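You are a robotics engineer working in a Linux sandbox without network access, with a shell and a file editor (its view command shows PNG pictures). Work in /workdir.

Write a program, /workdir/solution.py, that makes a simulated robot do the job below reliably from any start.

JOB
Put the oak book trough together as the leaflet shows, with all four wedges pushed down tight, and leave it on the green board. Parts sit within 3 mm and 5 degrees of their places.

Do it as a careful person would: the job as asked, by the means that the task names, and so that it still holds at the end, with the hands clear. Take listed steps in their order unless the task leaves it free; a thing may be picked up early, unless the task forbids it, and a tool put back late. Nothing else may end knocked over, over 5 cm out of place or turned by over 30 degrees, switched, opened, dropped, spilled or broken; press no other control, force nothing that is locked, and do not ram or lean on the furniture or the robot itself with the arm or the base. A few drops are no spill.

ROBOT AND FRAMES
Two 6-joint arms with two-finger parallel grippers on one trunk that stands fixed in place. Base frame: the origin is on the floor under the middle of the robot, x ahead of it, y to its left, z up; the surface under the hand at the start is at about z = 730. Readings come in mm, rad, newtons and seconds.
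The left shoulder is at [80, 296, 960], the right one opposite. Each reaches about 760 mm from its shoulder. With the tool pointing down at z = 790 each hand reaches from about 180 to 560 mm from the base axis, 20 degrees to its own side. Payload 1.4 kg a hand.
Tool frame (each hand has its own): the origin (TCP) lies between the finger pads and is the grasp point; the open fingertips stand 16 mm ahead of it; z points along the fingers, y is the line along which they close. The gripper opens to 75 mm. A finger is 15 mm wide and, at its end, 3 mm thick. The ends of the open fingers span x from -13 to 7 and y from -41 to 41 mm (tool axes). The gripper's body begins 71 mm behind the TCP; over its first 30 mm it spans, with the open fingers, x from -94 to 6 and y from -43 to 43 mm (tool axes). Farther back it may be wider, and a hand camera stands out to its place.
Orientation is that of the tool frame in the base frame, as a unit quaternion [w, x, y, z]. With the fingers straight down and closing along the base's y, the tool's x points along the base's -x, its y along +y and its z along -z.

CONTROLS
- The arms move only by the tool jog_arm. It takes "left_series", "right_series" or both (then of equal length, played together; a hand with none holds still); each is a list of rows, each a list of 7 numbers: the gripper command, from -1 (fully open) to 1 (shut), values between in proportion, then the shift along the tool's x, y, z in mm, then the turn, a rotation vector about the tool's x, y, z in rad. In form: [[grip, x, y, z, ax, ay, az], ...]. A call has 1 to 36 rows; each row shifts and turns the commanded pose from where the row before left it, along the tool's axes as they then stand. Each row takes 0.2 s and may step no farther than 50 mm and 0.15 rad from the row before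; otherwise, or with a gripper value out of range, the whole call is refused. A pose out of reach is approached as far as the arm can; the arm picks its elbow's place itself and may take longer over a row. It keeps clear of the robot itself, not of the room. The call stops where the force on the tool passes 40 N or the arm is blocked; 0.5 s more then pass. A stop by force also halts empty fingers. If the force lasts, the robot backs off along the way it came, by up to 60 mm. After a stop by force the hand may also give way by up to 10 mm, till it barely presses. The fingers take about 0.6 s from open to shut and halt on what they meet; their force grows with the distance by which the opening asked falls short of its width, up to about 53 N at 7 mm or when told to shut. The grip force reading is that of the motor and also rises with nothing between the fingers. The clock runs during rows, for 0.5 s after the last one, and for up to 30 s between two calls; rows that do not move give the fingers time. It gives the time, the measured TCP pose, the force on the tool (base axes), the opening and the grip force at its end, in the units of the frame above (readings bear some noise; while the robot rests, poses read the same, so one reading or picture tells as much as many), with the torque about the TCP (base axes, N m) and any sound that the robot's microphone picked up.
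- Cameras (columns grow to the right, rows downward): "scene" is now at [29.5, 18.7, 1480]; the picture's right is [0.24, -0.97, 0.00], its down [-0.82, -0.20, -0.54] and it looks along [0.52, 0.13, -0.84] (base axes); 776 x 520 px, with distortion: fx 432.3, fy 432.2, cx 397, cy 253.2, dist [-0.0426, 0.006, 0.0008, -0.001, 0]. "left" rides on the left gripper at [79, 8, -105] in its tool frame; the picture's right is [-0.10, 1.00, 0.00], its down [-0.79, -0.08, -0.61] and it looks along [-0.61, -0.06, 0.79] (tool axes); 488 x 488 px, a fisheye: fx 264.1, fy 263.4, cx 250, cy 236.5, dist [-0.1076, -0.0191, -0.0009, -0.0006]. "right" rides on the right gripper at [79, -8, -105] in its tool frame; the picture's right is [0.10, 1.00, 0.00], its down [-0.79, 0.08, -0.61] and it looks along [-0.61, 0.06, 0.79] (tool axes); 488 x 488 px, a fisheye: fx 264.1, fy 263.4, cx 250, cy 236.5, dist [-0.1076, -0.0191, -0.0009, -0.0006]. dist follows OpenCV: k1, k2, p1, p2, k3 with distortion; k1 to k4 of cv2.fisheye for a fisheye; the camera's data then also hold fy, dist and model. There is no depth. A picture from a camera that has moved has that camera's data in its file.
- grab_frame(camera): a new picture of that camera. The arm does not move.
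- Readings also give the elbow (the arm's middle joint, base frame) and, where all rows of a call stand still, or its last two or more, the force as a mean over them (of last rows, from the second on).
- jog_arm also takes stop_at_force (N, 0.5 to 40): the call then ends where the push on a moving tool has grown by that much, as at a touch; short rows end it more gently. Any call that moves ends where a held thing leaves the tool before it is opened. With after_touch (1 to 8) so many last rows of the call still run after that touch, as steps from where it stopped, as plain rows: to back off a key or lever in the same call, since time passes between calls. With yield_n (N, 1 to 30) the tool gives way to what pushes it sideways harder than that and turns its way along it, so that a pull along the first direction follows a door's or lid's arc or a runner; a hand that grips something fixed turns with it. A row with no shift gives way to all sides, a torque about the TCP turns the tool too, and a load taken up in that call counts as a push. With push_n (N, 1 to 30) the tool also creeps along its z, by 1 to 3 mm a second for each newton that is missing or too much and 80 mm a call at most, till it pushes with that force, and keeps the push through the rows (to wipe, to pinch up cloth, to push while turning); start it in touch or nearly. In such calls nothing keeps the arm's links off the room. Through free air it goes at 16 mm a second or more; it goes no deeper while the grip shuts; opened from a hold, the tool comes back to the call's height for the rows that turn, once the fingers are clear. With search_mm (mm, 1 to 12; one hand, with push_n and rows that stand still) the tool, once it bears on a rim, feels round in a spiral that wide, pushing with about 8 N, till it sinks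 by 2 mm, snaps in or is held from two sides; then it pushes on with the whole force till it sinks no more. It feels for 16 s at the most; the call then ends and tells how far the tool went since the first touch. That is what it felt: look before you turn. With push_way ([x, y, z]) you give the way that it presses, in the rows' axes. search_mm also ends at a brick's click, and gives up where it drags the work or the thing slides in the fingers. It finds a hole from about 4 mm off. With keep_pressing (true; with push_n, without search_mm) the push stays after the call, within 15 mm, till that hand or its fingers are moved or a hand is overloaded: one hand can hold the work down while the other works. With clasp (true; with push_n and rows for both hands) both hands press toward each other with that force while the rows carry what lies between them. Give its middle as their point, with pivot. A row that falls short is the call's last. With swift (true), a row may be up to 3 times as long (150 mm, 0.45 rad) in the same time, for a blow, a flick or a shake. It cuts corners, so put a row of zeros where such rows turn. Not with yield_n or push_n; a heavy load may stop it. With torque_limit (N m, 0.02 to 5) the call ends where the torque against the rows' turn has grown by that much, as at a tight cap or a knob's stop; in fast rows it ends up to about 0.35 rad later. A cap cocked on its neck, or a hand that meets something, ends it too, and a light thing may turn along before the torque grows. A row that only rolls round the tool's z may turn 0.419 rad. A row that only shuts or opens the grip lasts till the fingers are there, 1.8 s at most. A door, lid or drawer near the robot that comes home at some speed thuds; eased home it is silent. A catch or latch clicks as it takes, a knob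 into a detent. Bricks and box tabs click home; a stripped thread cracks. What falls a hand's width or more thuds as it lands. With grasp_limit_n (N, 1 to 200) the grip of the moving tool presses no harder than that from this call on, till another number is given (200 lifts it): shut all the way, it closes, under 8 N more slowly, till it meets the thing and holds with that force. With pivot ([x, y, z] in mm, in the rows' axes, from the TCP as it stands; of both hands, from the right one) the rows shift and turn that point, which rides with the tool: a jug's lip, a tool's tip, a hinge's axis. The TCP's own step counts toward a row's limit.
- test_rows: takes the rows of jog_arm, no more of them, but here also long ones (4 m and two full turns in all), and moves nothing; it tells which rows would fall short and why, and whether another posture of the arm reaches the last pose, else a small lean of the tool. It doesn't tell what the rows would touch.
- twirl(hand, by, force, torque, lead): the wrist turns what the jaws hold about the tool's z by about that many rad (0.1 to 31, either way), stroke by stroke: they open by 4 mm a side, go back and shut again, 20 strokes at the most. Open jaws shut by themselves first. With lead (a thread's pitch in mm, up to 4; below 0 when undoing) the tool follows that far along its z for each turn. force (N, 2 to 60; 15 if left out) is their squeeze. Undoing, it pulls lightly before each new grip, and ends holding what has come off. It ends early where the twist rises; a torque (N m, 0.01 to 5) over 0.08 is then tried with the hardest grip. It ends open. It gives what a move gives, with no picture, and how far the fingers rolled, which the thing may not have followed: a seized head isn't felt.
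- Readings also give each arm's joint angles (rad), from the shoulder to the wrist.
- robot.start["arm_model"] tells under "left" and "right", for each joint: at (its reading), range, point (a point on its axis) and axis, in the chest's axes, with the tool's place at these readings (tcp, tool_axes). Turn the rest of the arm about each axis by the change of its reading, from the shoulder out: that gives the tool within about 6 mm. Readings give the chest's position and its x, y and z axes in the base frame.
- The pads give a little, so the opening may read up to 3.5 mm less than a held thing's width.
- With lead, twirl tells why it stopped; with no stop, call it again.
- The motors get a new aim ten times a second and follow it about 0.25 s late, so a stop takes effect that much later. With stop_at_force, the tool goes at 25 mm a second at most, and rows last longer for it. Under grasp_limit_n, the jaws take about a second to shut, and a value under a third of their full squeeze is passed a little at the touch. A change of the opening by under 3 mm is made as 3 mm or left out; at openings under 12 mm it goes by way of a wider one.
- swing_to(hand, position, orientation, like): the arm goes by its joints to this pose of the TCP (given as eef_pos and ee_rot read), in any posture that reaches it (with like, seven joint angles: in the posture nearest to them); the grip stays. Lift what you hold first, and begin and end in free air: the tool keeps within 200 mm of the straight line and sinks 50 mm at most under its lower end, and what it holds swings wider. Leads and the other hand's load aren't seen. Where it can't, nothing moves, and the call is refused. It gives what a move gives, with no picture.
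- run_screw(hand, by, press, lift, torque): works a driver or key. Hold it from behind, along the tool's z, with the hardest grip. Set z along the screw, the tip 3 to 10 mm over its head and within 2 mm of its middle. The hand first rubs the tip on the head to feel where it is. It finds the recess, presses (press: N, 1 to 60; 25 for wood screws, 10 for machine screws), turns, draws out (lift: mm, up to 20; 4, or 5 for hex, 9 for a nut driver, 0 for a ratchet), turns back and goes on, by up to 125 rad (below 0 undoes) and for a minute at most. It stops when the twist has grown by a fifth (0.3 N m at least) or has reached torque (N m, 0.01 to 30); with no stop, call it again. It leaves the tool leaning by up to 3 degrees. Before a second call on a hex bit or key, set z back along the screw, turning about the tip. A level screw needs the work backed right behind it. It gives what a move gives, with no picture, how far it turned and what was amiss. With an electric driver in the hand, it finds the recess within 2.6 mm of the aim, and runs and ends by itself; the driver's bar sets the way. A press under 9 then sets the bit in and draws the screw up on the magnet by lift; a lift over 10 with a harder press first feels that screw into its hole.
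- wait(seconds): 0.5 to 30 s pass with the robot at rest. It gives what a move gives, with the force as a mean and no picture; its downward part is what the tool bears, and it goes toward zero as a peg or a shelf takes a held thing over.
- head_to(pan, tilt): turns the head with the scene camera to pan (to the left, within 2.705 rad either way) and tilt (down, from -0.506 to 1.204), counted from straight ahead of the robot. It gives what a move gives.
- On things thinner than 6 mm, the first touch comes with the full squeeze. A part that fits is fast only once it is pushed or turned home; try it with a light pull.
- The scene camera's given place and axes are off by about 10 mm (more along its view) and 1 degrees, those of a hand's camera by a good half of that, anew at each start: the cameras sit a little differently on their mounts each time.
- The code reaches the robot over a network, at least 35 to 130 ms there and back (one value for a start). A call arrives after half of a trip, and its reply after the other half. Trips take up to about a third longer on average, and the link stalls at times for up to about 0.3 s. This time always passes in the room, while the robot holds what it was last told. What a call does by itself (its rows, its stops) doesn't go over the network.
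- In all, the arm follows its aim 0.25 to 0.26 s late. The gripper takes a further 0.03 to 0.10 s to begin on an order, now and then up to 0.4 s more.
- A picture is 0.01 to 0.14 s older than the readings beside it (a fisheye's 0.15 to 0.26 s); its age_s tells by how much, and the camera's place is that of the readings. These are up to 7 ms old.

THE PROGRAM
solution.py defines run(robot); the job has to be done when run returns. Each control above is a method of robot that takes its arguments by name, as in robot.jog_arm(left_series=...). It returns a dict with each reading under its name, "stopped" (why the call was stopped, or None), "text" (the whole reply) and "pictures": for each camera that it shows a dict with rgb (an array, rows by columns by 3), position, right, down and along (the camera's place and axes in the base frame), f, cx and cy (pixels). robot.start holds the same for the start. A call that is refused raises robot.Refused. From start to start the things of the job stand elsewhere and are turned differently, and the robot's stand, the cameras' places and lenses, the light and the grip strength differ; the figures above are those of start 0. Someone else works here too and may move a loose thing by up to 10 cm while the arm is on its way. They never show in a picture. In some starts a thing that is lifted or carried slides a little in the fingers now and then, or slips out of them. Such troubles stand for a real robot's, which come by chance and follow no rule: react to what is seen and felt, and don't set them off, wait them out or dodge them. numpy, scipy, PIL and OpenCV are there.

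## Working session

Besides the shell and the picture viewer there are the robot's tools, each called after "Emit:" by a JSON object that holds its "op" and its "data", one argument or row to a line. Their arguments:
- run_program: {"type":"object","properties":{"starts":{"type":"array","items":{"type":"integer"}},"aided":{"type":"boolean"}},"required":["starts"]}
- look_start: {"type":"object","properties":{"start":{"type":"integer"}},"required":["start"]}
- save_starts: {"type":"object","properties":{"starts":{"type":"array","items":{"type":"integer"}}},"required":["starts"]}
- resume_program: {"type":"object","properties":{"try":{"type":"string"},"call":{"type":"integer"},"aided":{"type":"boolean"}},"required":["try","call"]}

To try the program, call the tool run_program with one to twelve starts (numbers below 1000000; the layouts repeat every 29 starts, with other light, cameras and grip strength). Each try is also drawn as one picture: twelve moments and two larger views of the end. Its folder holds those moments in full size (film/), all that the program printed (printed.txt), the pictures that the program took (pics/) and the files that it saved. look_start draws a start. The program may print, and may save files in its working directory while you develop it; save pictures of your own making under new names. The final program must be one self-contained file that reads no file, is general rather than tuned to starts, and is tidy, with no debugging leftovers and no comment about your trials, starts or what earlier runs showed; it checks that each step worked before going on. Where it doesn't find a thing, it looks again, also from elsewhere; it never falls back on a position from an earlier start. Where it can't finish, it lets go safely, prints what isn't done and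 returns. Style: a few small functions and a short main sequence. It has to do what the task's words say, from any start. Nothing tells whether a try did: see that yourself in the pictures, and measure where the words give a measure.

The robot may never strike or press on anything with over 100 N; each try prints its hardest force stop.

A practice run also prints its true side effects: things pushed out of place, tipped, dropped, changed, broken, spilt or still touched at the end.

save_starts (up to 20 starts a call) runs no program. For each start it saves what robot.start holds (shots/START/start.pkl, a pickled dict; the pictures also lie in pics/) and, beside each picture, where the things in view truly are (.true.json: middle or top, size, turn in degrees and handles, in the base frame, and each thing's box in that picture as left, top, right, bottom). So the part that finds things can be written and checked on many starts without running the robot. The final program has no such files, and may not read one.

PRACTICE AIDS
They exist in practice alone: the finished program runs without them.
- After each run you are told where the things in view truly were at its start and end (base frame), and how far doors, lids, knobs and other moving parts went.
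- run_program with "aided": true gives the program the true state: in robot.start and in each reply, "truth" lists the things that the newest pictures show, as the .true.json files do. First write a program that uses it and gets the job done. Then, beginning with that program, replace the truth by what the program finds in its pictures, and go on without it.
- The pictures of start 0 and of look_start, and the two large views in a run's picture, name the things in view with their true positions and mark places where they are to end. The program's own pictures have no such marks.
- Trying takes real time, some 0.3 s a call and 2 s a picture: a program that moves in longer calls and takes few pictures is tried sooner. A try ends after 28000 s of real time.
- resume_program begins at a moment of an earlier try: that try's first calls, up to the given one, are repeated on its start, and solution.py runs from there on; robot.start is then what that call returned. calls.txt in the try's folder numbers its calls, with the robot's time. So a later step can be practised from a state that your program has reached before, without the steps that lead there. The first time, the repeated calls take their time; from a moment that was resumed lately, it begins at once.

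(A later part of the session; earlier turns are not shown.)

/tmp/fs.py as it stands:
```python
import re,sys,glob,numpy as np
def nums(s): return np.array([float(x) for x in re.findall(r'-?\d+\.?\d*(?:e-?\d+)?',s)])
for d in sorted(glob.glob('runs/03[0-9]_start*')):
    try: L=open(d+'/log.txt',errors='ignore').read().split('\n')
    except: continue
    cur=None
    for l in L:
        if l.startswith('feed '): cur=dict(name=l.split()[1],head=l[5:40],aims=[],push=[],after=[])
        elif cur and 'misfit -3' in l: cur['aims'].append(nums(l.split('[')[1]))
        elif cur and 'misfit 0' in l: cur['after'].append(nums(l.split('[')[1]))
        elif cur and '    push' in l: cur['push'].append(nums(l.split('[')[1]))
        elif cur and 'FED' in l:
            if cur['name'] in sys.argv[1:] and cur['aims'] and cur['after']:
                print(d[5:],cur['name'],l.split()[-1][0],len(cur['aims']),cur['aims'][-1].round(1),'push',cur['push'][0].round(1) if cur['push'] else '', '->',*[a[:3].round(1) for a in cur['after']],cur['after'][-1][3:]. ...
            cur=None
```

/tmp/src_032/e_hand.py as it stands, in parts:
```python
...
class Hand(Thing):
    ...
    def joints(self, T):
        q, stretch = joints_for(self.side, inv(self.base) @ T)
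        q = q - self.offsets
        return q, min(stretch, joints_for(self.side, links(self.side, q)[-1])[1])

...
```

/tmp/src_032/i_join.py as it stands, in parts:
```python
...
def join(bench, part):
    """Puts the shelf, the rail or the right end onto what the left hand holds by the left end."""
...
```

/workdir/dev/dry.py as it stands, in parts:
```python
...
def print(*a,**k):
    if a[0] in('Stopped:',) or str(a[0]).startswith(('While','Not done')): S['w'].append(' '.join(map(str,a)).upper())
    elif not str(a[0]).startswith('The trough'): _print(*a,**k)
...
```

```bash
cd /workdir; cat src/d_kin.py; cat dev/res.py dev/build.py; cat dev/dry.py | head -120
```

```text
# ---------------------------------------------------------------- the arms' geometry

SIDES = {"left": 1, "right": -1}
JOINTS = [0, 1, 3, 4, 5, 6]
LOW, HIGH = np.array([-2.58, -1.53, 0.035, -1.53, 0.035, -2.05]), np.array([3.01, 2.05, 3.05, 1.53, 3.1, 2.05])
UPPER_ARM, FOREARM, CRANK, WRIST = 264.0, np.hypot(60, 245), np.arctan2(60, 245), 74.0
WRIST_TO_TCP = np.array([44.0, 0.0, 166.3])


def tool(yaw=0.0, pitch=0.0):
    """Fingers down and closing along y; then swung forward by pitch and round by yaw (degrees)."""
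    return spin(Z, yaw) @ spin(Y, 180 - pitch)


def links(side, q):
    """Poses of the elbow, the forearm's end, the wrist and the tool."""
    s = SIDES[side]
    elbow = pose((60, 300 * s, 960), -s * q[0] * Z) @ pose((20, 0, 0), q[1] * Y) @ shift(z=UPPER_ARM)
    forearm = elbow @ pose(turn=(q[2] - CRANK) * Y) @ shift(z=FOREARM)
    wrist = forearm @ pose(turn=(q[3] + CRANK) * Y) @ pose((0, 0, WRIST), s * (np.pi / 2 - q[4]) * X)
    return elbow, forearm, wrist, wrist @ pose(turn=-s * q[5] * Z) @ pose(WRIST_TO_TCP)


def joints_for(side, T):
    """Joint angles for a tool pose, and how far they stay from the arm's limits (below 0: out of reach)."""
    s = SIDES[side]
    x, y, z = apply(T, -WRIST_TO_TCP) - (60, 300 * s, 960)
    azimuth = np.arctan2(y, x)
    R = pose(turn=-azimuth * Z)[:3, :3] @ T[:3, :3]
    pitch = np.arctan2(R[0, 2], R[2, 2]) % (2 * np.pi)
    ahead, up = np.hypot(x, y) - 20 - WRIST * np.sin(pitch), z - WRIST * np.cos(pitch)
    stretch = (ahead ** 2 + up ** 2 - UPPER_ARM ** 2 - FOREARM ** 2) / (2 * UPPER_ARM * FOREARM)
    bend = np.arccos(np.clip(stretch, -1, 1))
    shoulder = np.arctan2(ahead, up) - np.arctan2(FOREARM * np.sin(bend), UPPER_ARM + FOREARM * np.cos(bend))
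    q = np.array([-s * azimuth, shoulder, bend + CRANK, pitch - shoulder - bend - CRANK,
                  np.arccos(-s * R[1, 2]), -s * np.arctan2(R[1, 0], R[1, 1])])
    return q, min((q - LOW).min(), (HIGH - q).min(), 0.98 - stretch)
import sys,pickle,subprocess
# res.py RUN LOOKNO|cpname test.py : builds a solution that resumes; prints the call number
run,what,test=sys.argv[1:4]; import glob,re
d=glob.glob('/workdir/runs/%03d_*'%int(run))[0]
log=open(d+'/log.txt').read()
if what.isdigit():
    state=pickle.load(open(d+'/k%03d.pkl'%int(what),'rb'))[0]
else: state=pickle.load(open(d+'/cp_%s.pkl'%what,'rb'))
pickle.dump(state,open('/tmp/state.pkl','wb'))
t=max(o['reply']['time_s'] for n,o in state[0] if n=='Hand')
calls=[l.split() for l in open(d+'/calls.txt')]
c=[x for x in calls if abs(float(x[1])-t)<0.051 and x[3]!='grab_frame']
subprocess.run(['python3','/workdir/dev/build.py',test,'/tmp/state.pkl'])
print(d.split('/')[-1],'call',c)
import sys,glob,base64
# build.py [test.py [checkpoint.pkl]] ; no args: the clean final program
src=''.join(open(f).read() for f in sorted(glob.glob('/workdir/src/[a-z]_*.py')))
if len(sys.argv)>1:
    src+='\n'+open('/workdir/dev/dbg.py').read()+open('/workdir/dev/hooks.py').read()
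    if len(sys.argv)>2: src+='\nBLOB=%r\n'%base64.b64encode(open(sys.argv[2],'rb').read())
    src+=open(sys.argv[1]).read()
open('/workdir/solution.py','w').write(src); compile(src,'solution.py','exec')
# ideal-robot dry run: checks the planning for reach and collisions
exec(open('/workdir/dev/lib.py').read())
exec(compile(open('/workdir/src/z_main.py').read(),'z_main','exec'))
B=pickle.load(open('/workdir/dev/boards.pkl','rb'))
V=len(sys.argv)==2
_print=print
def print(*a,**k):
    if a[0] in('Stopped:',) or str(a[0]).startswith(('While','Not done')): S['w'].append(' '.join(map(str,a)).upper())
    elif not str(a[0]).startswith('The trough'): _print(*a,**k)
class Dry:
    Refused=KeyError
    def __init__(s,k): s.start=pickle.load(open('/workdir/shots/%d/start.pkl'%k,'rb'))
S={}
def setq(h,q):
    h.q=np.array(q); h.place(h.pose_at(h.q))
    for s,f in h.fingers.items(): f.place(h.T@shift(y=s*h.opening/2))
def ctx():
    f=sys._getframe(2); n=[]
    while f:
        if f.f_code.co_name not in('glide','follow','<module>','run','<lambda>','settle','dry','assemble','fasten','supply_wedge'): n.append(f.f_code.co_name)
        f=f.f_back
    return '/'.join(n[::-1])
def reach(h,path): return min(min(joints_for(h.side,links(h.side,q)[-1])[1],(q-LOW).min(),(HIGH-q).min()) for q in path)
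def follow(h,path):
    b=S['b']; c=ctx(); S['t']+=0.2*len(path)+0.9
    m=reach(h,path)
    skip=[]
    contact=not c.endswith('travel')
    if contact and h.load: skip=list(h.load.family())
    g=min(clearance(b,h,h.pose_at(q),skip=skip,alone=contact and 'hand_over' in c) for q in path)
    if V: print('  %-50s %s n=%d reach %.2f gap %.1f'%(c,h.side[0],len(path),m,g),show(h.pose_at(path[-1]))[:3].round())
    if m<0.055: S['w'].append('%s %s reach %.2f'%(c,h.side[0],m))
    if g<(0.5 if c.endswith(('drive','release','take')) else 2.5 if contact else 4) and not (c.endswith('release') and len(path)==1) and not c.endswith('draw_wedge/take'): S['w'].append('%s %s gap %.1f'%(c,h.side[0],g))
    setq(h,path[-1])
    if 'event' in S: S['event'](b,h,c)
Hand.follow=follow
def play(aims):
  for h,path in aims.items():
    S['t']+=0.2*len(path)+0.7; m=reach(h,path)
    g=min((TRUNK.distance(c)-r).min() for c,r in (h.balls(links(h.side,q)[-1],h.opening) for q in path))
    if m<0.02 or g<3: S['w'].append('push %s reach %.2f trunk %.0f'%(h.side[0],m,g))
def glide(goals,step):
    for h,T in goals.items(): follow(h,[h.joints(P)[0] for P in between(h.T,T,step)])
_push=push
def push(hs,p,f,sway=0):
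    _push(hs,p,f,sway)
    if sway: h=hs[0]; setq(h,h.joints(pose(4*f/norm(f))@h.T)[0])
def settle(h,T,*a,**k): S['t']+=2; follow(h,[h.joints(T)[0]])
Hand.settle=settle
def setop(h,mm):
    f=sys._getframe(1); S['t']+=1.2
    h.opening=max(mm,width_at(f.f_locals['part'],f.f_locals['grasp'])-1) if f.f_code.co_name=='take' else min(mm,75); setq(h,h.q)
Hand.set_opening=setop
def look(b,*hands):
    b.relink(); S['t']+=0.7; S['p']+=len(hands); b.views=[None]
    for p in b.parts: p.found,p.in_view=1,50
    if b.ends[1] in b.joints and not b.left.load and not b.right.load:
        e=b.ends[0]; mo=flat(e.T)@inv(e.T); root=e.lineage()[-1]; root.place(mo@root.T); b.ends[1].place(e.T@seat_of('end'))
    return 1
Bench.look=look
def gauge(b,w): pass
def find_again(b,lost): rejoin(b)
def survey(b):
    S['b']=b; T=B[S['k']]; b.board.place(T)
    for p,P in zip(b.parts,(shift(35,0,9),shift(-105,0,22),shift(30,245),shift(30,-245),shift(0,-335))): p.place(T@P)
    for h in b.hands: setq(h,h.joints(shift(290,440*h.sign,1000)@tool(-45*h.sign,25))[0])
    if 'tweak' in S: S['tweak'](b)
_choose=choose
def choose(o,r):
    x=_choose(o,r); c=sys._getframe(1).f_code.co_name
    if sys._getframe(2).f_code.co_name=='ratings': return x
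    if V: print('   choose',c,'%.2f'%x[1],show(inv(S['b'].board.T)@(x[0][0] if c=='hand_over' else x[0])).round() if c not in('best_grasp','travel','make_way','come_near') else (S['b'].left.pose_at(x[0])[2,3] if 0 else ''))
    if x[1]<0.5 and c!='best_grasp': S['w'].append('choose %s %.2f'%(c,x[1]))
    return x
_take=take
def take(b,h,p,g):
    if p.name=='rail': S['pitch']=round(np.degrees(np.arccos(-(p.T@g)[2,2])))
    _take(b,h,p,g)
def dry(k):
    S.update(k=k,t=0,p=0,w=[]); t=time.time()
    run(Dry(k))
    _print(k,B[k][:2,3].round(),'t=%d pics=%d cpu=%d rail %s'%(S['t'],S['p'],time.time()-t,S.get('pitch')),'; '.join(dict.fromkeys(S['w'])),flush=True)
if __name__=='__main__':
    for k in (map(int,sys.argv[1:]) if sys.argv[1:] else range(29)): dry(k)
```

```bash
cd /workdir; python3 /tmp/fs.py shelf rail | grep "032_start52" | cut -c13-200 | tail -42; echo; python3 /tmp/fs.py end wedge | cut -c1-200; grep -a "^feed\|FED\|misfit" runs/030_start40/log.txt | head -12
```

```text
shelf F 6 [ 1.  -4.9  0.6 -0.4 -0.3 -0.9] push [3.8 3.9 5.3] -> [ 4.6 -1.2  7.8] [ 0.9 -1.  -1.6]
shelf F 2 [ 0.1 -3.4 -0.2 -0.6 -0.7 -1.2] push [4.1 2.3 3.8] -> [ 3.  -1.4  3.7] [ 0.1 -0.9 -2.2]
shelf F 6 [ 0.4  0.1  0.8 -0.4 -0.6 -2. ] push [2.8 2.2 2.4] -> [ 5.9 -1.3  2.6] [-0.1 -1.5 -2.2]
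shelf F 6 [ 0.2  0.2 -0.2 -0.6 -1.  -1.2] push [5.7 0.8 1.4] -> [ 4.  -1.4  1.8] [-0.4 -1.  -2.2]
shelf F 2 [ 0.4  1.6 -0.1 -0.4 -0.7 -1.7] push [-1.2  0.4  0.2] -> [-0.8 -1.2  1.4] [-0.4 -1.4 -1.1]
shelf F 2 [ 0.4 -0.2  0.  -0.8 -1.  -1.7] push [6.5 1.6 2.6] -> [ 5.9 -1.   1. ] [-0.3 -1.8 -2.3]
shelf F 6 [-0.2 -4.3  0.2 -0.3 -0.1 -0.5] push [5.8 4.6 5.8] -> [ 5.4 -1.3  5.3] [ 0.6 -1.  -1.7]
shelf F 2 [ 0.2 -1.9 -0.4 -0.3 -0.4 -1.2] push [3.4 3.3 4.5] -> [ 5.9 -1.4  4.3] [ 0.5 -0.6 -2. ]
shelf F 2 [-0.1 -1.1  0.1 -0.2 -0.4 -1.2] push [1.7 1.9 2.6] -> [ 2.3 -1.2  2.9] [ 0.3 -0.3 -1.6]
shelf F 2 [ 0.1  0.  -0.1 -0.2 -1.2 -0.5] push [4.  1.7 2.1] -> [ 2.2 -1.2  1.9] [ 0.1 -1.5 -1.1]
shelf F 3 [ 0.1  1.8 -0.2  0.3 -0.2 -1.5] push [ 4.6 -0.2  0. ] -> [ 4.  -1.2  1.3] [ 0.2 -0.9 -1.9]
shelf F 6 [-0.   0.5 -0.2 -0.1 -1.4 -0.8] push [2.  1.8 1.5] -> [ 0.6  0.9 -0.3] [ 0.3  1.5 -0.6] [ 0.4 -1.7 -1.5]
shelf F 6 [-0.2 -4.7  0.2 -0.2  0.1 -1.7] push [3.1 2.2 3.3] -> [ 1.2 -1.3  4.8] [ 0.7 -1.2 -2. ]
shelf F 6 [-0.3 -1.4 -0.5  0.  -0.9 -2.4] push [5.8 2.3 2.6] -> [ 4.8 -1.6  3.5] [ 0.7 -2.  -2.6]
shelf F 6 [-0.6 -0.3  0.2  0.3 -1.9 -2.1] push [4.  1.5 1.2] -> [ 5.7 -1.7  1.7] [ 0.7 -1.6 -3.3]
shelf F 6 [-0.1  0.7 -0.6  0.4 -0.8 -2.7] push [ 4.6  0.3 -0.4] -> [ 3.3 -0.7  0.8] [ 0.8 -2.  -3.3]
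shelf F 6 [-0.3  3.4 -1.5  1.5 -2.4 -2.7] push [ 0.6 -0.1 -0.4] -> [ 0.3  1.1 -0.2] [ 0.3  1.4 -0.4] [ 1.4 -2.2 -3.2]
shelf F 6 [ 0.2  2.2  0.4  1.7 -1.7 -2.8] push [0.1 1.4 1.5] -> [ 0.3  1.1 -0. ] [ 0.2  1.4 -0.2] [ 2. -2. -3.]
shelf F 3 [-0.2 -2.9 -0.5  1.2 -0.9 -0.2] push [-1.5  1.5  0.7] -> [-3.8 -2.1 -2.2] [ 2.1 -1.1 -0.7]
shelf F 6 [ 0.2  2.5 -0.3  4.6 -1.  -1.3] push [-0.3  1.   1. ] -> [-0.2  2.2  0.8] [-0.3  2.4  0.9] [ 5.6 -0.9 -1.5]
shelf T 6 [-1.4  4.6  0.6  5.6 -0.8 -1.5] push [-2.6  1.3  0.2] -> [0.2 2.5 0.6] [0.1 3.6 0.6] [ 5.7 -0.4 -1.6]
rail F 6 [ 1.4 -2.  -0.4  5.7 -2.  -1.9] push [-0.4  3.8  4.5] -> [-0.2 -0.4  3. ] [ 8.1 -2.7 -3. ]
rail F 6 [ 0.9 -1.6 -1.8  8.5 -3.3 -4. ] push [-2.4  3.   3.9] -> [-0.6 -0.3  2.9] [ 9.8 -3.4 -4.5]
rail F 6 [ 1.   0.2 -0.8  9.4 -4.1 -5.3] push [4.9 1.1 0.8] -> [ 9.1 -3.2 -0.6] [ 9.4 -4.4 -6.6]
rail F 6 [ 0.9  0.2 -1.   9.8 -4.1 -4.8] push [-1.5  3.3  4.1] -> [-0.8 -0.1  3.6] [10.7 -4.  -5.1]
rail F 6 [ 0.5  1.6 -0.7 10.8 -2.8 -5.9] push [-0.4  1.4  1.8] -> [-0.3  1.2  1.3] [-0.2  1.6  1.1] [10.9 -2.7 -5.9]

031_start53 wedge T 4 [ 0.1 -0.1 -1.7 -0.   1.1  0.2] push [ 0.5  1.5 -2.5] -> [ 0.1  1.1 -5.8] [ 0.4  0.8 -0.3]
032_start52 wedge F 3 [-0.1 -0.3  0.4  0.2 -0.3 -1.8] push [-5.  -2.6 -1. ] -> [-3.4 -2.8 -1.3] [ 0.2  0.7 -1.9]
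032_start52 wedge T 2 [-0.5  0.9  0.5  0.5 -0.1 -1.8] push [-0.5 -0.5 -1.7] -> [ 0.5  0.4 -1.5] [ -0.8  -0.2 -10.1] [ 1.1  0.6 -3.2]
032_start54 wedge T 2 [-0.4 -0.3  0.9 -0.4 -0.8 -2. ] push [-0.6  3.8 -3.2] -> [-0.9  1.1 -4.6] [ 0.5 -0.8 -2. ]
032_start54 wedge T 3 [ 0.3  0.1 -0.6 -0.1 -0.3 -1.7] push [ 0.7  2.2 -3.6] -> [-1.2 -0.1 -7.5] [ 1.1  0.3 -2. ]
032_start54 end T 3 [ 0.  -0.3 -0.5 -0.1 -0.4  0. ] push [0.2 6.5 0.6] -> [-0.   9.5 -1. ] [ 1.8 -0.9  0.9]
032_start54 end T 6 [ 0.9 -1.4 -0.7  1.3 -1.6  0.8] push [-1.9  6.5 -0.2] -> [-2.4  6.6  1.1] [ 0.5 -1.4  4.1]
032_start54 wedge T 2 [-0.   0.   2.1  0.4 -0.4  1.6] push [ 0.8 -1.2 -1.4] -> [-0.3 -1.6 -3.6] [-0.3  0.1  1.6]
032_start54 wedge F 2 [-0.5  0.6 -0.3  0.8  0.8  0.8] push [8.1 0.9 0.1] -> [9.  1.1 0.9] [ 0.8 -1.5  1.8]
032_start54 wedge T 1 [-0.1  0.7  2.8  0.5  1.4 -0.5] push [ 0.2 -2.2 -2.7] -> [-0.4 -2.4 -4. ] [-0.6  1.4  0.3]
032_start56 wedge T 2 [-0.1 -0.6  0.3 -0.6 -0.4 -1.5] push [-0.7  1.8 -3.3] -> [-0.2  0.8 -7.2] [ 0.2  0.  -1.5]
032_start56 wedge T 2 [-0.1 -0.7 -0.7  0.3  0.4 -1.5] push [ 0.3  2.5 -2.5] -> [-0.7  0.4 -6.8] [ 1.6  0.7 -1.8]
032_start56 end T 2 [-0.5 -0.4  0.9  0.8 -0.6  0.6] push [0.7 6.  0.7] -> [-0.3  7.1 -0.5] [ 2.9 -0.6  0.7]
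032_start56 end T 4 [ 0.2 -0.4 -0.4  0.2 -0.5  0.1] push [-0.7  0.2 -0.5] -> [ 0.7  3.1 -0.7] [-0.3 11.6 -0.8] [-0.4  0.7  4.7]
032_start56 wedge T 3 [-0.3  0.3  1.5 -0.2 -0.2  1.1] push [ 0.7 -1.8 -2.6] -> [ 0.1 -2.  -5.1] [-0.7 -0.5  1.5]
032_start56 wedge T 2 [-0.1  0.1  0.3  0.6 -0.7  1.4] push [ 0.2 -2.7 -4.6] -> [-0.3 -2.8 -6.9] [-0.2 -0.5  1.8]
032_start57 wedge T 2 [ 0.1 -0.1  0.8  0.5  0.2 -0.6] push [ 0.1  3.7 -5.8] -> [-0.   2.4 -7.9] [ 1.9 -0.3 -1.4]
032_start57 wedge T 3 [ 0.1 -1.  -0.8 -0.4  0.8 -1.2] push [ 0.1  1.9 -2.3] -> [-0.3  0.2 -6.6] [ 1.1  1.4 -1.2]
032_start57 end F 2 [-0.6 -0.7  0.9  0.5  0.2 -0.1] push [-0.   0.6  0.4] -> [-1.2 -0.4 -0.8] [ 0.8  0.  -0.4]
032_start57 end F 1 [ 0.3 -0.9  0.6 -0.2 -0.2  0.3] push [0.1 1.  0.3] -> [-0.5 -0.4 -0.8] [ 0.6 -0.2 -0.2]
032_start57 end T 2 [-0.1 -1.   0.4  0.2  0.  -0.2] push [0.4 9.1 1.2] -> [ 0.2  7.8 -1. ] [ 2.3 -0.1  0.6]
032_start57 end T 3 [-0.4 -1.2 -0.7  1.3 -0.6  0.8] push [-1.   3.  -0.7] -> [-0.   4.5  1.4] [ 1.4 -0.4  4.2]
032_start57 wedge F 2 [-0.4  0.2  1.4  0.2 -0.7  2.2] push [ 1.4 -2.2 -1.6] -> [ 0.2 -2.4 -3.2] [-0.4 -0.5  1.4]
032_start57 wedge F 1 [ 0.  -0.3  1.2  0.   0.2 -0.5] push [ 0.6 -2.8 -1.8] -> [ 0.5 -2.4 -3.2] [-0.6 -0.6  0.2]
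032_start57 wedge F 2 [ 0.3 -0.1  2.2 -0.3 -0.6 -0.3] push [ 7.3 -0.7 -0. ] -> [9.6 0.1 0.8] [-0.5 -2.7  1.5]
032_start57 wedge T 2 [ 0.2  0.5  1.1 -0.5  0.6 -1.2] push [ 2.  -2.2 -1.8] -> [ 0.8 -2.4 -3.6] [-1.3 -0.4 -0.5]
032_start57 wedge T 3 [ 0.2 -0.2 -0.6  1.   0.8  0.2] push [ 0.1 -2.9 -2.8] -> [-0.2 -3.3 -5.7] [0.1 0.9 0.1]
feed right hand
    misfit [ 0.02 -6.07  7.89  0.87 -0.74  0.32]
    misfit [-0.94 -3.57  0.18 -0.13 -0.12 -0.6 ]
    misfit [-0.07 -3.72  0.19 -0.15  0.29 -1.15]
    misfit [-0.15 -3.69  0.2  -0.12  0.31 -1.13]
    misfit [-0.14 -3.75  0.09 -0.16  0.29 -1.09]
    misfit [-0.61  9.63  0.42 -0.38 -0.35 -0.42]
feed left hand
    misfit [-3.41  4.6  -1.21  0.51  1.06 -0.03]
    misfit [-0.19 -0.91 -0.4  -0.2  -0.13 -1.  ]
    misfit [ 3.56 -1.25 -3.12 -0.14 -1.21  0.37]
    misfit [ 0.58 -2.12  7.95 -0.33 -0.39  0.09]
```

```bash
cd /workdir; n=$(grep -a -n "checkpoint 2" runs/032_start52/log.txt | cut -d: -f1); sed -n "$n,\$p" runs/032_start52/log.txt | cut -c1-190 | head -90
```

```text
checkpoint 2 t= 1207.4
join rail
  choose best_grasp [   0.    -25.      9.   -104.09  104.09   37.89] 1.00 (0.0s)
  choose best_grasp [   0.    -25.      9.   -104.09  104.09   37.89] 1.00 (0.0s)
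take right hand rail
  choose come_near  1.00 (0.0s)
  look 212 t=1218 (0.2s) 0.97 r[-0.  -2.7 -1.1  0.2 -0.1 -0. ] s1.00/144 r0.96/204 e0.96/100
       tilt 6.2 s L0.7 [-0.9  0.2] ws+1 0.6
  look 213 t=1222 (0.2s) 0.96 r[-0.1  0.2  0.   0.   0.1 -0. ] s0.99/140 r0.98/165 e0.95/99
  look 214 t=1230 (0.2s) 0.94 r[ 0.2 -0.4 -0.2 -0.  -0.  -0.1] s0.92/128 r0.92/146 e0.99/99
lift right hand 25
  look 215 t=1233 (0.2s) 0.96 r[ 0.1 -0.5 -0.8 -0.1  0.3 -0. ] s0.99/138 r0.97/139 e0.98/131
  choose best_grasp [-18.   0.  98.   0. 145.   0.] 1.00 (0.0s)
take left hand end
  choose come_near  1.00 (0.0s)
  look 216 t=1240 (0.2s) 0.95 l[-3.4 -1.4  0.4 -0.1  0.6 -0.6] s0.93/135 r1.00/197 e0.98/155 w0.68/22
       tilt 6.1 s L0.6 [-0.6 -1.2] ws+1 0.6
  look 217 t=1243 (0.2s) 0.91 l[ 0.  -0.5 -1.1  0.   0.1  0.1] s0.96/176 r0.98/131 e0.00/15 e0.91/183 w0.54/24
  look 218 t=1249 (0.4s) 0.93 l[ 1.8  0.5 -1.   0.  -0.1  0.1] s0.98/208 r1.00/83 e0.58/65 e0.98/197 w0.48/33
bring_together rail
  choose bring_together [540.15 248.29 740.     0.     0.   -19.36] 0.60 (0.9s)
  choose make_way  1.00 (0.0s)
lift left hand 8
  look 219 t=1255 (0.2s) 0.96 l[-0.7  0.3 -2.   0.1  0.2  0. ] s1.00/206 e0.97/70 e0.98/171 w0.41/32
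  look 220 t=1257 (0.2s) 0.96 l[ 0.2  1.4 -0.   0.   0.1  0.4] s1.00/207 e0.97/140 e0.97/153 b0.95/21 w0.35/31 w1.00/16
  look 221 t=1260 (0.2s) 0.95 l[ 1.   0.5  1.9  0.1 -0.3  0.1] s1.00/208 e0.94/139 e0.97/174 b0.81/21 w0.38/29 w1.00/16
feed rail (0, 0) (0, 164.0, 0) 
  look 222 t=1265 (0.7s) 0.95 r[-1.9  0.3  0.4  0.2  0.4  0.1] l[-0.3  0.6 -0.5 -0.  -0.2  0.1] h[ 0. -0. -0.  0.  0. -0.] s0.98/305 r0.93/286 e0.97/182 e0.97/222 b1.00/17 w0.38/32
       tilt 5.2 s L0.5 [-1.3 -5.6] ws+1 0.3
    misfit -3 [ -0.48 -16.69   2.41   0.08  -0.11  -0.48]
  look 223 t=1274 (0.7s) 0.94 r[ 0.5  0.1  0.4  0.1 -0.2 -0.1] l[-0.4  0.3  0.1  0.1 -0.   0. ] h[-0.   0.   0.1  0.   0.   0. ] s0.98/313 r0.89/290 e0.99/153 e0.99/209 b1.00/15 w0.32/31
       tilt 5.1 s L0.4 [-1.5 -6.1] ws+1 0.2
    misfit -3 [ 0.56 -3.96 -1.32  0.73  0.15 -1.61]
  look 224 t=1281 (0.7s) 0.96 r[-0.2  0.1 -0.9 -0.1  0.3  0.1] l[ 0.1  0.1 -0.1 -0.  -0.   0. ] h[ 0.  0. -0.  0.  0. -0.] s0.99/315 r0.92/292 e0.99/153 e0.98/218 b1.00/13 w0.60/30
       tilt 5.1 s L0.4 [-1.5 -6. ] ws+1 -0.1
    misfit -3 [-1.75 -3.48 -2.28  1.66 -1.   -0.49]
  look 225 t=1288 (0.7s) 0.95 r[ 0.2  0.3  0.4 -0.1 -0.1 -0.1] l[-0.2  0.1  0.1 -0.   0.   0. ] h[ 0. -0.  0.  0. -0. -0.] s1.00/312 r0.91/293 e0.98/142 e1.00/214 b1.00/11 w0.66/32
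       tilt 5.1 s L0.4 [-1.3 -6. ] ws+1 -0.4
    misfit -3 [-0.25 -1.88 -0.88  2.88 -1.51 -0.96]
  look 226 t=1294 (0.8s) 0.94 r[ 0.1  0.1 -0.1  0.1  0.1  0.1] l[ 0.1 -0.1 -0.  -0.1  0.  -0.1] h[ 0. -0. -0. -0.  0.  0.] s0.98/318 r0.88/292 e0.98/126 e0.98/215 b0.82/11 w0.68/31
       tilt 5.1 s L0.3 [-1.1 -6.2] ws+1 -0.6
    misfit -3 [-0.82 -2.53 -2.41  4.37 -1.39 -1.34]
  look 227 t=1300 (0.7s) 0.94 r[ 0.1 -0.5 -0.5  0.   0.1 -0.1] l[ 0.1  0.2 -0.1 -0.1 -0.   0.1] h[ 0.  0. -0. -0.  0.  0.] s0.99/314 r0.88/291 e0.99/120 e0.99/211 w0.71/31
       tilt 5.1 s L0.4 [-1.2 -6.2] ws+1 -0.8
    misfit -3 [ 1.36 -2.   -0.35  5.68 -2.05 -1.9 ]
    push 2.0 moved [-0.42  3.81  4.53] [-0.03 -0.28 -0.01]
  look 228 t=1317 (0.7s) 0.94 r[ 1.1 -1.3 -0.2 -0.1  0.  -0. ] l[ 0.3  0.3  0.3  0.1  0.  -0.2] h[ 0.  0.  0.  0. -0. -0.] s0.99/304 r0.89/295 e0.96/96 e0.98/220 w0.71/31
       tilt 5.0 s L0.4 [-1.1 -6.7] ws+1 -0.8
    misfit 0 [-0.17 -0.41  3.04  8.1  -2.74 -2.95]
  FED rail False
feed rail (0, 0) (0, 164.0, 0) 
  look 229 t=1321 (0.8s) 0.94 r[-1.1  2.1  0.6  0.   0.   0.1] l[-0.1  0.1 -0.1 -0.  -0.  -0. ] h[ 0. -0.  0. -0.  0. -0.] s0.99/307 r0.87/297 e0.96/96 e0.98/215 w0.74/31
       tilt 4.9 s L0.4 [-1.3 -7. ] ws+1 -0.7
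    misfit -3 [-1.27  1.55  1.05  7.88 -3.27 -2.64]
  look 230 t=1328 (0.7s) 0.94 r[ 0.1 -0.8 -0.2  0.  -0.  -0.1] l[ 0.  -0.   0.1  0.   0.   0.1] h[ 0.  0.  0.  0.  0. -0.] s0.99/313 r0.89/294 e0.96/100 e0.99/211 w0.74/31
       tilt 4.9 s L0.4 [-1.3 -7.1] ws+1 -0.7
    misfit -3 [ 0.3  -0.25 -1.72  7.63 -2.77 -3.44]
  look 231 t=1331 (0.7s) 0.95 r[-0.4  0.9  0.3  0.1  0.   0. ] l[ 0.2  0.1 -0.1 -0.   0.  -0. ] h[ 0. -0. -0.  0.  0. -0.] s1.00/309 r0.90/296 e0.95/101 e0.99/212 w0.74/31
       tilt 4.9 s L0.5 [-1.2 -7.2] ws+1 -0.6
    misfit -3 [-0.05  0.77  0.25  7.98 -3.59 -2.93]
  look 232 t=1338 (0.8s) 0.94 r[ 0.3 -0.5  0.1 -0.2  0.   0. ] l[ 0.   0.1  0.  -0.1  0.  -0. ] h[ 0.  0. -0.  0. -0.  0.] s0.99/307 r0.90/296 e0.95/99 e0.99/210 w0.77/30
       tilt 4.8 s L0.5 [-1.5 -7.4] ws+1 -0.6
    misfit -3 [ 1.03  0.07 -0.56  7.99 -3.03 -3.68]
  look 233 t=1342 (0.7s) 0.95 r[-0.4  0.5 -0.3  0.  -0.1  0. ] l[-0.1 -0.   0.  -0.   0.   0. ] h[ 0. -0. -0. -0.  0. -0.] s1.00/313 r0.91/297 e0.96/97 e0.98/209 w0.77/30
       tilt 4.8 s L0.5 [-1.6 -7.4] ws+1 -0.6
    misfit -3 [ 0.05  0.06 -0.36  8.19 -3.73 -3.26]
  look 234 t=1349 (0.7s) 0.95 r[ 0.3 -0.3 -0.1  0.  -0.  -0. ] l[0.  0.1 0.1 0.1 0.  0. ] h[ 0.  0. -0.  0.  0.  0.] s1.00/316 r0.90/297 e0.96/96 e0.98/211 w0.77/30
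       tilt 4.8 s L0.5 [-1.6 -7.6] ws+1 -0.5
    misfit -3 [ 0.87 -1.62 -1.75  8.46 -3.34 -3.97]
    push 2.0 moved [-2.37  2.95  3.92] [0.02 0.25 0.  ]
  look 235 t=1365 (0.6s) 0.94 r[ 1.2 -1.5 -0.2 -0.1  0.1 -0.1] l[ 0.  -0.2 -0.2 -0.  -0.  -0.1] h[ 0.  0. -0. -0. -0.  0.] s0.99/301 r0.90/296 e0.93/72 e0.98/217 w0.77/30
       tilt 4.7 s L0.5 [-1.6 -8.3] ws+1 -0.4
    misfit 0 [-0.57 -0.3   2.88  9.75 -3.4  -4.48]
  FED rail False
feed rail (1.4, 0) (0, 164.0, 0) 
  look 236 t=1369 (0.7s) 0.94 r[-0.   0.1  0.1  0.  -0.2 -0. ] l[-0.1  0.  -0.   0.  -0.  -0.1] h[ 0.   0.  -0.1  0.   0.  -0. ] s1.00/304 r0.90/296 e0.92/75 e0.99/215 w0.77/30
       tilt 4.7 s L0.5 [-1.6 -8.3] ws+1 -0.3
    misfit -3 [-1.01  1.66  1.35  9.61 -3.17 -5.01]
  look 237 t=1376 (0.8s) 0.94 r[-1.3  1.7 -0.   0.1  0.1  0.2] l[-0.1 -0.1 -0.   0.  -0.1  0.2] h[ 0. -0. -0. -0. -0. -0.] s0.99/306 r0.91/306 e0.92/78 e0.98/212 w0.81/31
       tilt 4.6 s L0.6 [-1.8 -8.4] ws+1 -0.2
    misfit -3 [-0.62  0.85 -0.11  9.47 -3.16 -5.37]
  look 238 t=1383 (0.6s) 0.94 r[ 0.1  0.3 -0.  -0.1 -0.   0.1] l[ 0.2  0.2 -0.  -0.1  0.  -0. ] h[ 0. -0. -0. -0.  0. -0.] s1.00/311 r0.90/305 e0.93/85 e0.99/214 w0.84/31
       tilt 4.6 s L0.6 [-1.8 -8.3] ws+1 -0.1
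    misfit -3 [ 0.56  0.2  -1.15  9.24 -4.06 -5.19]
  look 239 t=1388 (0.8s) 0.95 r[ 0.5 -0.6  0.2 -0.1  0.  -0.1] l[-0.   0.1 -0.   0.   0.  -0.1] h[ 0.  0. -0.  0.  0.  0.] s1.00/309 r0.90/307 e0.93/83 e0.99/210 w0.83/30
       tilt 4.6 s L0.6 [-1.7 -8.6] ws+1 -0.1
    misfit -3 [ 2.09  0.31 -0.46  9.47 -3.66 -5.64]
  look 240 t=1391 (0.7s) 0.95 r[ 0.1  0.1 -0.   0.  -0.  -0. ] l[ 0.1  0.1  0.  -0.   0.   0. ] h[-0.  0. -0.  0. -0. -0.] s1.00/307 r0.90/305 e0.96/84 e0.98/209 w0.83/30
       tilt 4.5 s L0.6 [-1.8 -8.7] ws+1 -0.0
    misfit -3 [ 0.98  0.21 -0.65  9.47 -4.06 -5.26]
```

```bash
cd /workdir; cat > /tmp/jj.py <<'E'
import sys,numpy as np
np.set_printoptions(suppress=True,linewidth=200)
d,side,t0,t1=sys.argv[1],sys.argv[2],float(sys.argv[3]),float(sys.argv[4])
R=np.array([[float(x) for x in l.split()[1:]] for l in open(d+'/joints.txt') if l.startswith(side)])
for a,b in zip(R,R[1:]):
    if t0<=b[0]<=t1: print('%.1f'%b[0],'dq',((b[7:13]-a[7:13])*1e3).round(0),'aim-q',((b[1:7]-b[7:13])*1e3).round(0),'q',b[7:13].round(2))
E
python3 /tmp/jj.py runs/032_start52 right 1262 1300
```

```text
1265.3 dq [-368. -123.   11.   30.  -88.  -39.] aim-q [ -2.   5. -28.   2. -16.  -9.] q [ 0.53  0.7   1.59  0.17  1.1  -0.48]
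1268.1 dq [  7.  30. -45.   6.   0.   0.] aim-q [  3.   3. -33.   9.  -7.  -2.] q [ 0.53  0.73  1.54  0.18  1.1  -0.48]
1269.1 dq [ 7. -0. -1.  2. 10.  9.] aim-q [ -3.  -6. -10. -14. -14.  -2.] q [ 0.54  0.73  1.54  0.18  1.11 -0.47]
1270.0 dq [ 3. -1.  6. -9.  3. 12.] aim-q [ -1.  -6. -17.  -8.  -9.  -5.] q [ 0.54  0.73  1.55  0.17  1.11 -0.46]
1271.0 dq [ 1. -0.  4. -8.  1. 13.] aim-q [ -0.  -6. -14.  -9. -11.  -6.] q [ 0.55  0.73  1.55  0.16  1.12 -0.45]
1272.0 dq [ 4.  0.  4. -6. -0.  3.] aim-q [ -2.  -7. -14.  -9. -10.  -3.] q [ 0.55  0.73  1.56  0.16  1.12 -0.45]
1273.0 dq [ 1. -1.  3. -3.  2.  6.] aim-q [ -2.  -6. -13. -14. -12.  -4.] q [ 0.55  0.73  1.56  0.15  1.12 -0.44]
1273.9 dq [-1.  2.  0. -3. -2.  2.] aim-q [ -0.  -9. -10. -16.  -8.  -5.] q [ 0.55  0.73  1.56  0.15  1.12 -0.44]
1275.8 dq [  2.  -1.   3. -10.   2. -12.] aim-q [ -3.  -6. -13. -10. -12.  -6.] q [ 0.55  0.73  1.56  0.14  1.12 -0.45]
1276.8 dq [-1. -1.  5. -1. -1.  5.] aim-q [ -1.  -6. -15. -12.  -9.  -6.] q [ 0.55  0.73  1.57  0.14  1.12 -0.45]
1277.8 dq [-1. -0.  6. -8. -2. -3.] aim-q [  0.  -7. -16. -11.  -8.  -4.] q [ 0.55  0.73  1.57  0.13  1.12 -0.45]
1278.8 dq [ -1.   0.   5. -12.  -1.  -6.] aim-q [ -0.  -7. -15.  -8.  -9.  -3.] q [ 0.55  0.73  1.58  0.12  1.12 -0.45]
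1279.7 dq [ -0.   0.   6. -10.   0.  -4.] aim-q [ -1.  -7. -16.  -7. -10.  -5.] q [ 0.55  0.73  1.58  0.11  1.12 -0.46]
1280.7 dq [ 1.  1.  5. -8. -4. -0.] aim-q [ -2.  -7. -15. -10.  -8.  -4.] q [ 0.55  0.73  1.59  0.1   1.11 -0.46]
1282.6 dq [  1.  -1.   7. -11.   1.   9.] aim-q [ -3.  -6. -17. -12. -11.  -5.] q [ 0.55  0.73  1.59  0.09  1.11 -0.45]
1283.6 dq [ -0.   1.   5. -15.  -1.   3.] aim-q [ -1.  -8. -15.  -8.  -8.  -2.] q [ 0.55  0.73  1.6   0.08  1.11 -0.45]
1284.6 dq [ -0.  -1.  11. -14.   1.   4.] aim-q [ -1.  -6. -21.  -5. -10.  -6.] q [ 0.55  0.73  1.61  0.06  1.11 -0.44]
1285.5 dq [  0.   1.   1. -12.  -4.   2.] aim-q [ -2.  -8. -11. -10.  -9.  -3.] q [ 0.55  0.73  1.61  0.05  1.11 -0.44]
1286.5 dq [-0. -0.  2.  4.  1.  4.] aim-q [ -1.  -7. -12. -18. -10.  -4.] q [ 0.55  0.73  1.61  0.05  1.11 -0.44]
1287.5 dq [-1.  0.  3. -7. -3. -7.] aim-q [ -0.  -7. -13. -14.  -6.  -1.] q [ 0.55  0.73  1.62  0.05  1.11 -0.44]
1289.5 dq [ 1. -0.  8. -8.  3.  2.] aim-q [ -2.  -6. -18. -10. -12.  -6.] q [ 0.55  0.73  1.62  0.04  1.11 -0.44]
1290.5 dq [-1.  1.  6. -8. -5.  2.] aim-q [  0.  -7. -16. -14.  -8.  -0.] q [ 0.55  0.73  1.63  0.03  1.11 -0.44]
1291.5 dq [  0.  -1.  11. -17.   0.  12.] aim-q [ -2.  -6. -21.  -8. -13.  -8.] q [ 0.55  0.73  1.64  0.01  1.11 -0.43]
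1292.5 dq [  0.   1.   6. -13.  -6.  -3.] aim-q [ -1.  -8. -16. -12.  -9.  -1.] q [ 0.55  0.73  1.65  0.    1.1  -0.43]
1293.4 dq [ 0. -0.  7. -9.  1.  8.] aim-q [ -2.  -7. -17. -14. -10.  -4.] q [ 0.55  0.73  1.65 -0.01  1.1  -0.42]
1294.4 dq [  0.   0.   8. -20.   0.   1.] aim-q [ -2.  -7. -18.  -7. -10.  -5.] q [ 0.55  0.73  1.66 -0.03  1.1  -0.42]
1296.4 dq [  0.  -1.  10. -17.  -1.  -0.] aim-q [ -1.  -6. -21.  -7.  -9.  -4.] q [ 0.55  0.73  1.67 -0.04  1.1  -0.42]
1297.4 dq [  0.   1.  11. -16.  -1.   5.] aim-q [ -1.  -8. -21.  -6.  -9.  -2.] q [ 0.55  0.73  1.68 -0.06  1.1  -0.42]
1298.3 dq [  0.  -1.   2. -15.   3.   2.] aim-q [ -1.  -6. -12. -14. -12.  -2.] q [ 0.55  0.73  1.68 -0.08  1.1  -0.41]
1299.3 dq [ 1.  1.  4.  2. -1.  1.] aim-q [ -2.  -7. -14. -17. -11.  -1.] q [ 0.55  0.73  1.69 -0.07  1.1  -0.41]
```

```bash
cd /workdir; cat > /tmp/jj.py <<'E'
import sys,numpy as np
np.set_printoptions(suppress=True,linewidth=200)
d,side,t0,t1=sys.argv[1],sys.argv[2],float(sys.argv[3]),float(sys.argv[4])
R=np.array([[float(x) for x in l.split()[1:]] for l in open(d+'/joints.txt') if l.startswith(side)])
f=lambda v:' '.join('%4.0f'%x for x in v*1e3)
for a,b in zip(R,R[1:]):
    if t0<=b[0]<=t1: print('%6.1f'%b[0],'dq',f(b[7:13]-a[7:13]),'| aim-before',f(b[1:7]-a[7:13]),'| F',b[13:16].round(1), b[7:13].round(2) if b[0]-a[0]>2.5 else '')
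E
sed -n 56,100p runs/032_start52/log.txt | grep -a look | cut -c1-22 | tr '\n' ' '; echo; python3 /tmp/jj.py runs/032_start52 right 100 190; head -5 runs/032_start52/calls.txt
```

```text
  look 19 t=119 (0.7s)   look 20 t=128 (0.6s)   look 21 t=128 (0.7s)   look 22 t=128 (0.7s)   look 23 t=136 (0.7s)   look 24 t=139 (0.6s)   look 25 t=153 (0.7s)   look 26 t=157 (0.6s)   look 27 t=164 (0.6s)   look 28 t=174 (0.6s)   look 29 t=178 (0.6s)   look 30 t=182 (0.6s)   look 31 t=182 (0.6s)   look 32 t=182 (0.6s)   look 33 t=191 (0.6s)   look 34 t=197 (0.6s)   look 35 t=208 (0.6s) 
 102.8 dq  -17 -345  349   26   -8  -10 | aim-before  -20 -375  343   -8  -21  -17 | F [ 2.   1.6 -2.6] [ 0.6   0.6   1.71  0.2   1.21 -0.36]
 104.2 dq    0    0   -1    1    0    0 | aim-before   -3  -29   -6  -35  -13   -7 | F [ 1.2  1.4 -3.1] 
 107.3 dq   -0    0   -1    1   -0   -0 | aim-before   -3  -30   -5  -35  -13   -7 | F [ 1.4  1.2 -3.4] [ 0.6   0.6   1.71  0.21  1.21 -0.36]
 109.2 dq   -0    0   -1    1   -0   -0 | aim-before   -2  -30   -5  -36  -13   -6 | F [ 1.6  0.8 -4.1] 
 110.6 dq   -0    0   -1    1   -0   -0 | aim-before   -2  -30   -4  -37  -13   -6 | F [ 0.9  1.2 -3. ] 
 119.0 dq    2  268 -265   -7  -34  -58 | aim-before    4  258 -280  -43  -45  -54 | F [ 1.7  0.  -1.5] [ 0.6   0.87  1.44  0.2   1.18 -0.42]
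 121.7 dq   11   18  -48    5    1   10 | aim-before   17   14  -60  -24   -3   17 | F [-1.8 -2.2 -1.6] [ 0.61  0.89  1.4   0.21  1.18 -0.41]
 122.7 dq    6   -3    5    9   11    9 | aim-before    7  -12   -9  -18    1   11 | F [-0.3 -0.8 -1.5] 
 123.7 dq    3    0   -1  -11    7   17 | aim-before    5  -12   -9  -32   -3   15 | F [ 3.2  1.1 -1.3] 
 124.6 dq    6   -1    2    3    8   -0 | aim-before    5  -12   -9  -21   -3    1 | F [-1.2 -0.6 -2.4] 
 125.6 dq   -0    0    1   -1   -2   10 | aim-before    1  -12   -9  -26   -9   12 | F [ 0.5 -0.2 -1.6] 
 126.6 dq   -1   -0    1   -1   -0    1 | aim-before    1  -12   -9  -26   -9    4 | F [ 0.8  0.7 -1.9] 
 127.5 dq   -2    1   -3    3   -2   -3 | aim-before    1  -12   -9  -26   -9   -3 | F [ 3.8  2.4 -2.5] 
 131.4 dq   -1   -1    2   -1   -1   -1 | aim-before    1  -12   -9  -28   -9   -1 | F [-1.7  0.2 -1.7] [ 0.63  0.89  1.4   0.21  1.2  -0.38]
 132.4 dq   -0   -1    1   -1    1   -5 | aim-before    1  -12   -9  -29   -9   -6 | F [ 0.4  1.4 -1. ] 
 133.4 dq    2    0   -0   -5    2   -4 | aim-before    1  -12   -9  -29   -9   -5 | F [-0.1  1.1 -2.5] 
 134.4 dq   -0    0    0   -1    5   -5 | aim-before    1  -12   -9  -26   -6   -8 | F [ 0.4 -0.1 -2. ] 
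 135.3 dq   -0    0   -1    1    1  -10 | aim-before    1  -12   -9  -26   -9  -11 | F [-1.1 -0.2 -1.8] 
 136.3 dq    0    0   -1    1   -1   -3 | aim-before    1  -12   -9  -26   -9   -5 | F [ 1.1  1.3 -1.8] 
 138.2 dq    1    1   -2    3    3    2 | aim-before    1  -12   -9  -26   -7    2 | F [-2.6 -1.2 -2. ] 
 139.2 dq   -1   -2    5   -6   -2    6 | aim-before    1  -12   -9  -26   -9    4 | F [-0.2  0.4 -1.6] 
 141.3 dq    2    1   -4    6    2    4 | aim-before    3  -12   -9  -26   -9    5 | F [ 1.5  1.  -2.1] 
 142.2 dq   -0    1   -2   -1   -1   -3 | aim-before    1  -12   -9  -28   -9   -6 | F [ 2.7  2.1 -2.4] 
 143.2 dq   -0   -1    2   -2    2   -2 | aim-before    1  -12   -9  -27   -9   -5 | F [ 2.2  1.  -1.6] 
 144.2 dq   -1   -0    1   -0   -2  -11 | aim-before    1  -12   -9  -27   -9   -9 | F [-1.  -0.8 -2.8] 
 145.1 dq    2    0    1   -1   -0   18 | aim-before    4  -12   -9  -27   -9   19 | F [ 1.1  0.1 -1.9] 
 146.1 dq    5    0   -2   -6    4   13 | aim-before    7  -12   -9  -33   -3   13 | F [ 2.3  1.  -2.7] 
 151.6 dq    3   -1    1  -24    5    2 | aim-before   13  -20  -23  -75  -34   -0 | F [-2.4 -3.4 -2.1] [ 0.64  0.89  1.4   0.17  1.22 -0.38]
 153.0 dq   -2   -0    1   -1    1    0 | aim-before    1  -12   -9  -28   -9   -1 | F [ 0.4  0.2 -1.7] 
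 155.0 dq   -1    0   -1   18   -1  -13 | aim-before    1  -12   -9   -0   -9  -17 | F [-1.2  0.4 -1.7] 
 156.0 dq   -1    0   -1   15   -1   -5 | aim-before    1  -12   -9  -14   -9   -5 | F [-2.8 -2.4 -1.7] 
 156.9 dq    1   -0    1   -2    2    5 | aim-before    1  -12   -9  -26   -9    3 | F [ 0.3  0.7 -3. ] 
 158.8 dq   -0    1   -1   -7   -2    0 | aim-before    1  -12   -9  -28   -9   -1 | F [ 1.2  1.1 -2. ] 
 159.8 dq   -1   -2    3    1   -0   -0 | aim-before    1  -12   -9  -21   -9   -1 | F [ 0.8  0.3 -1.1] 
 160.7 dq    0    0   -2    6    1   -1 | aim-before    1  -12   -9  -22   -9   -1 | F [ 0.5  0.  -0.8] 
 161.7 dq    1   -0    2   -4   -0   -2 | aim-before    1  -12   -9  -27   -9   -4 | F [ 2.3  1.4 -2.5] 
 162.7 dq    0    1   -2    2    0    6 | aim-before    1  -12   -9  -24   -9    4 | F [ 0.9  0.7 -1.5] 
 163.6 dq   -0    0   -0    0   -0   -0 | aim-before    1  -12   -9  -26   -9   -2 | F [ 2.5  2.4 -1.4] 
 165.4 dq   -1    0    0   -5   -2   -8 | aim-before    1  -12   -9  -28   -9   -7 | F [ 0.2  0.6 -1.8] 
 166.4 dq    2   -1    3   -3    2   11 | aim-before    4  -12   -9  -25   -4    7 | F [ 0.7  0.3 -2. ] 
 167.4 dq    6    0   -0    0    6   18 | aim-before    5  -12   -9  -25   -4   15 | F [ 1.9  1.1 -0.3] 
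 172.9 dq    2   -0   -3  -13    7    2 | aim-before   12  -20  -23  -73  -33   -1 | F [-0.7 -3.  -2.9] [ 0.64  0.89  1.4   0.18  1.23 -0.36]
 174.3 dq   -3   -0    3   -1   -1   -2 | aim-before    1  -12   -9  -26   -9   -2 | F [ 2.5  2.3 -2.1] 
 176.1 dq   -1    1   -2   10    1  -14 | aim-before    1  -12   -9  -12   -9  -17 | F [ 3.3  2.9 -1.5] 
 177.1 dq    0   -0    1   -0    1  -10 | aim-before    1  -12   -9  -19   -9  -10 | F [ 2.9  2.6 -1.7] 
 178.1 dq    1   -1    2    6   -0    0 | aim-before    1  -12   -9  -20   -9   -2 | F [ 1.2  0.7 -1.3] 
 180.0 dq    1   -0    1  -18    0   16 | aim-before    1  -12   -9  -30   -5   14 | F [ 3.2  1.8 -2. ] 
 180.9 dq   -1    2   -5   10    4    1 | aim-before    1  -12   -9  -13   -3   -1 | F [-0.2 -0.1 -2.2] 
 181.9 dq   -0   -1    2    2    1  -10 | aim-before    1  -12   -9  -19   -8   -8 | F [ 1.7  1.1 -1.5] 
 185.7 dq    0    1   -1    1    0    2 | aim-before    1  -12   -9  -22   -7    1 | F [ 2.1  2.2 -2. ] [ 0.64  0.89  1.4   0.19  1.24 -0.38]
 186.7 dq   -1   -0    1   -2   -1   -1 | aim-before    1  -12   -9  -24   -7   -1 | F [ 0.1  0.4 -0.7] 
 187.7 dq   -0   -0    1   -1   -2    1 | aim-before    1  -12   -9  -22  -10   -1 | F [ 3.3  2.5 -2. ] 
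 188.6 dq    1    0    0    0   -1   -3 | aim-before    1  -12   -9  -22   -8   -3 | F [ 1.8  2.4 -2. ] 
 189.6 dq    1   -0    1    1   -0   13 | aim-before    1  -12   -9  -22   -8   12 | F [ 4.7  2.9 -2. ] 
1 1.3 s jog_arm
2 5.9 s jog_arm
3 7.3 s jog_arm
4 10.3 s jog_arm
5 10.4 s grab_frame
```

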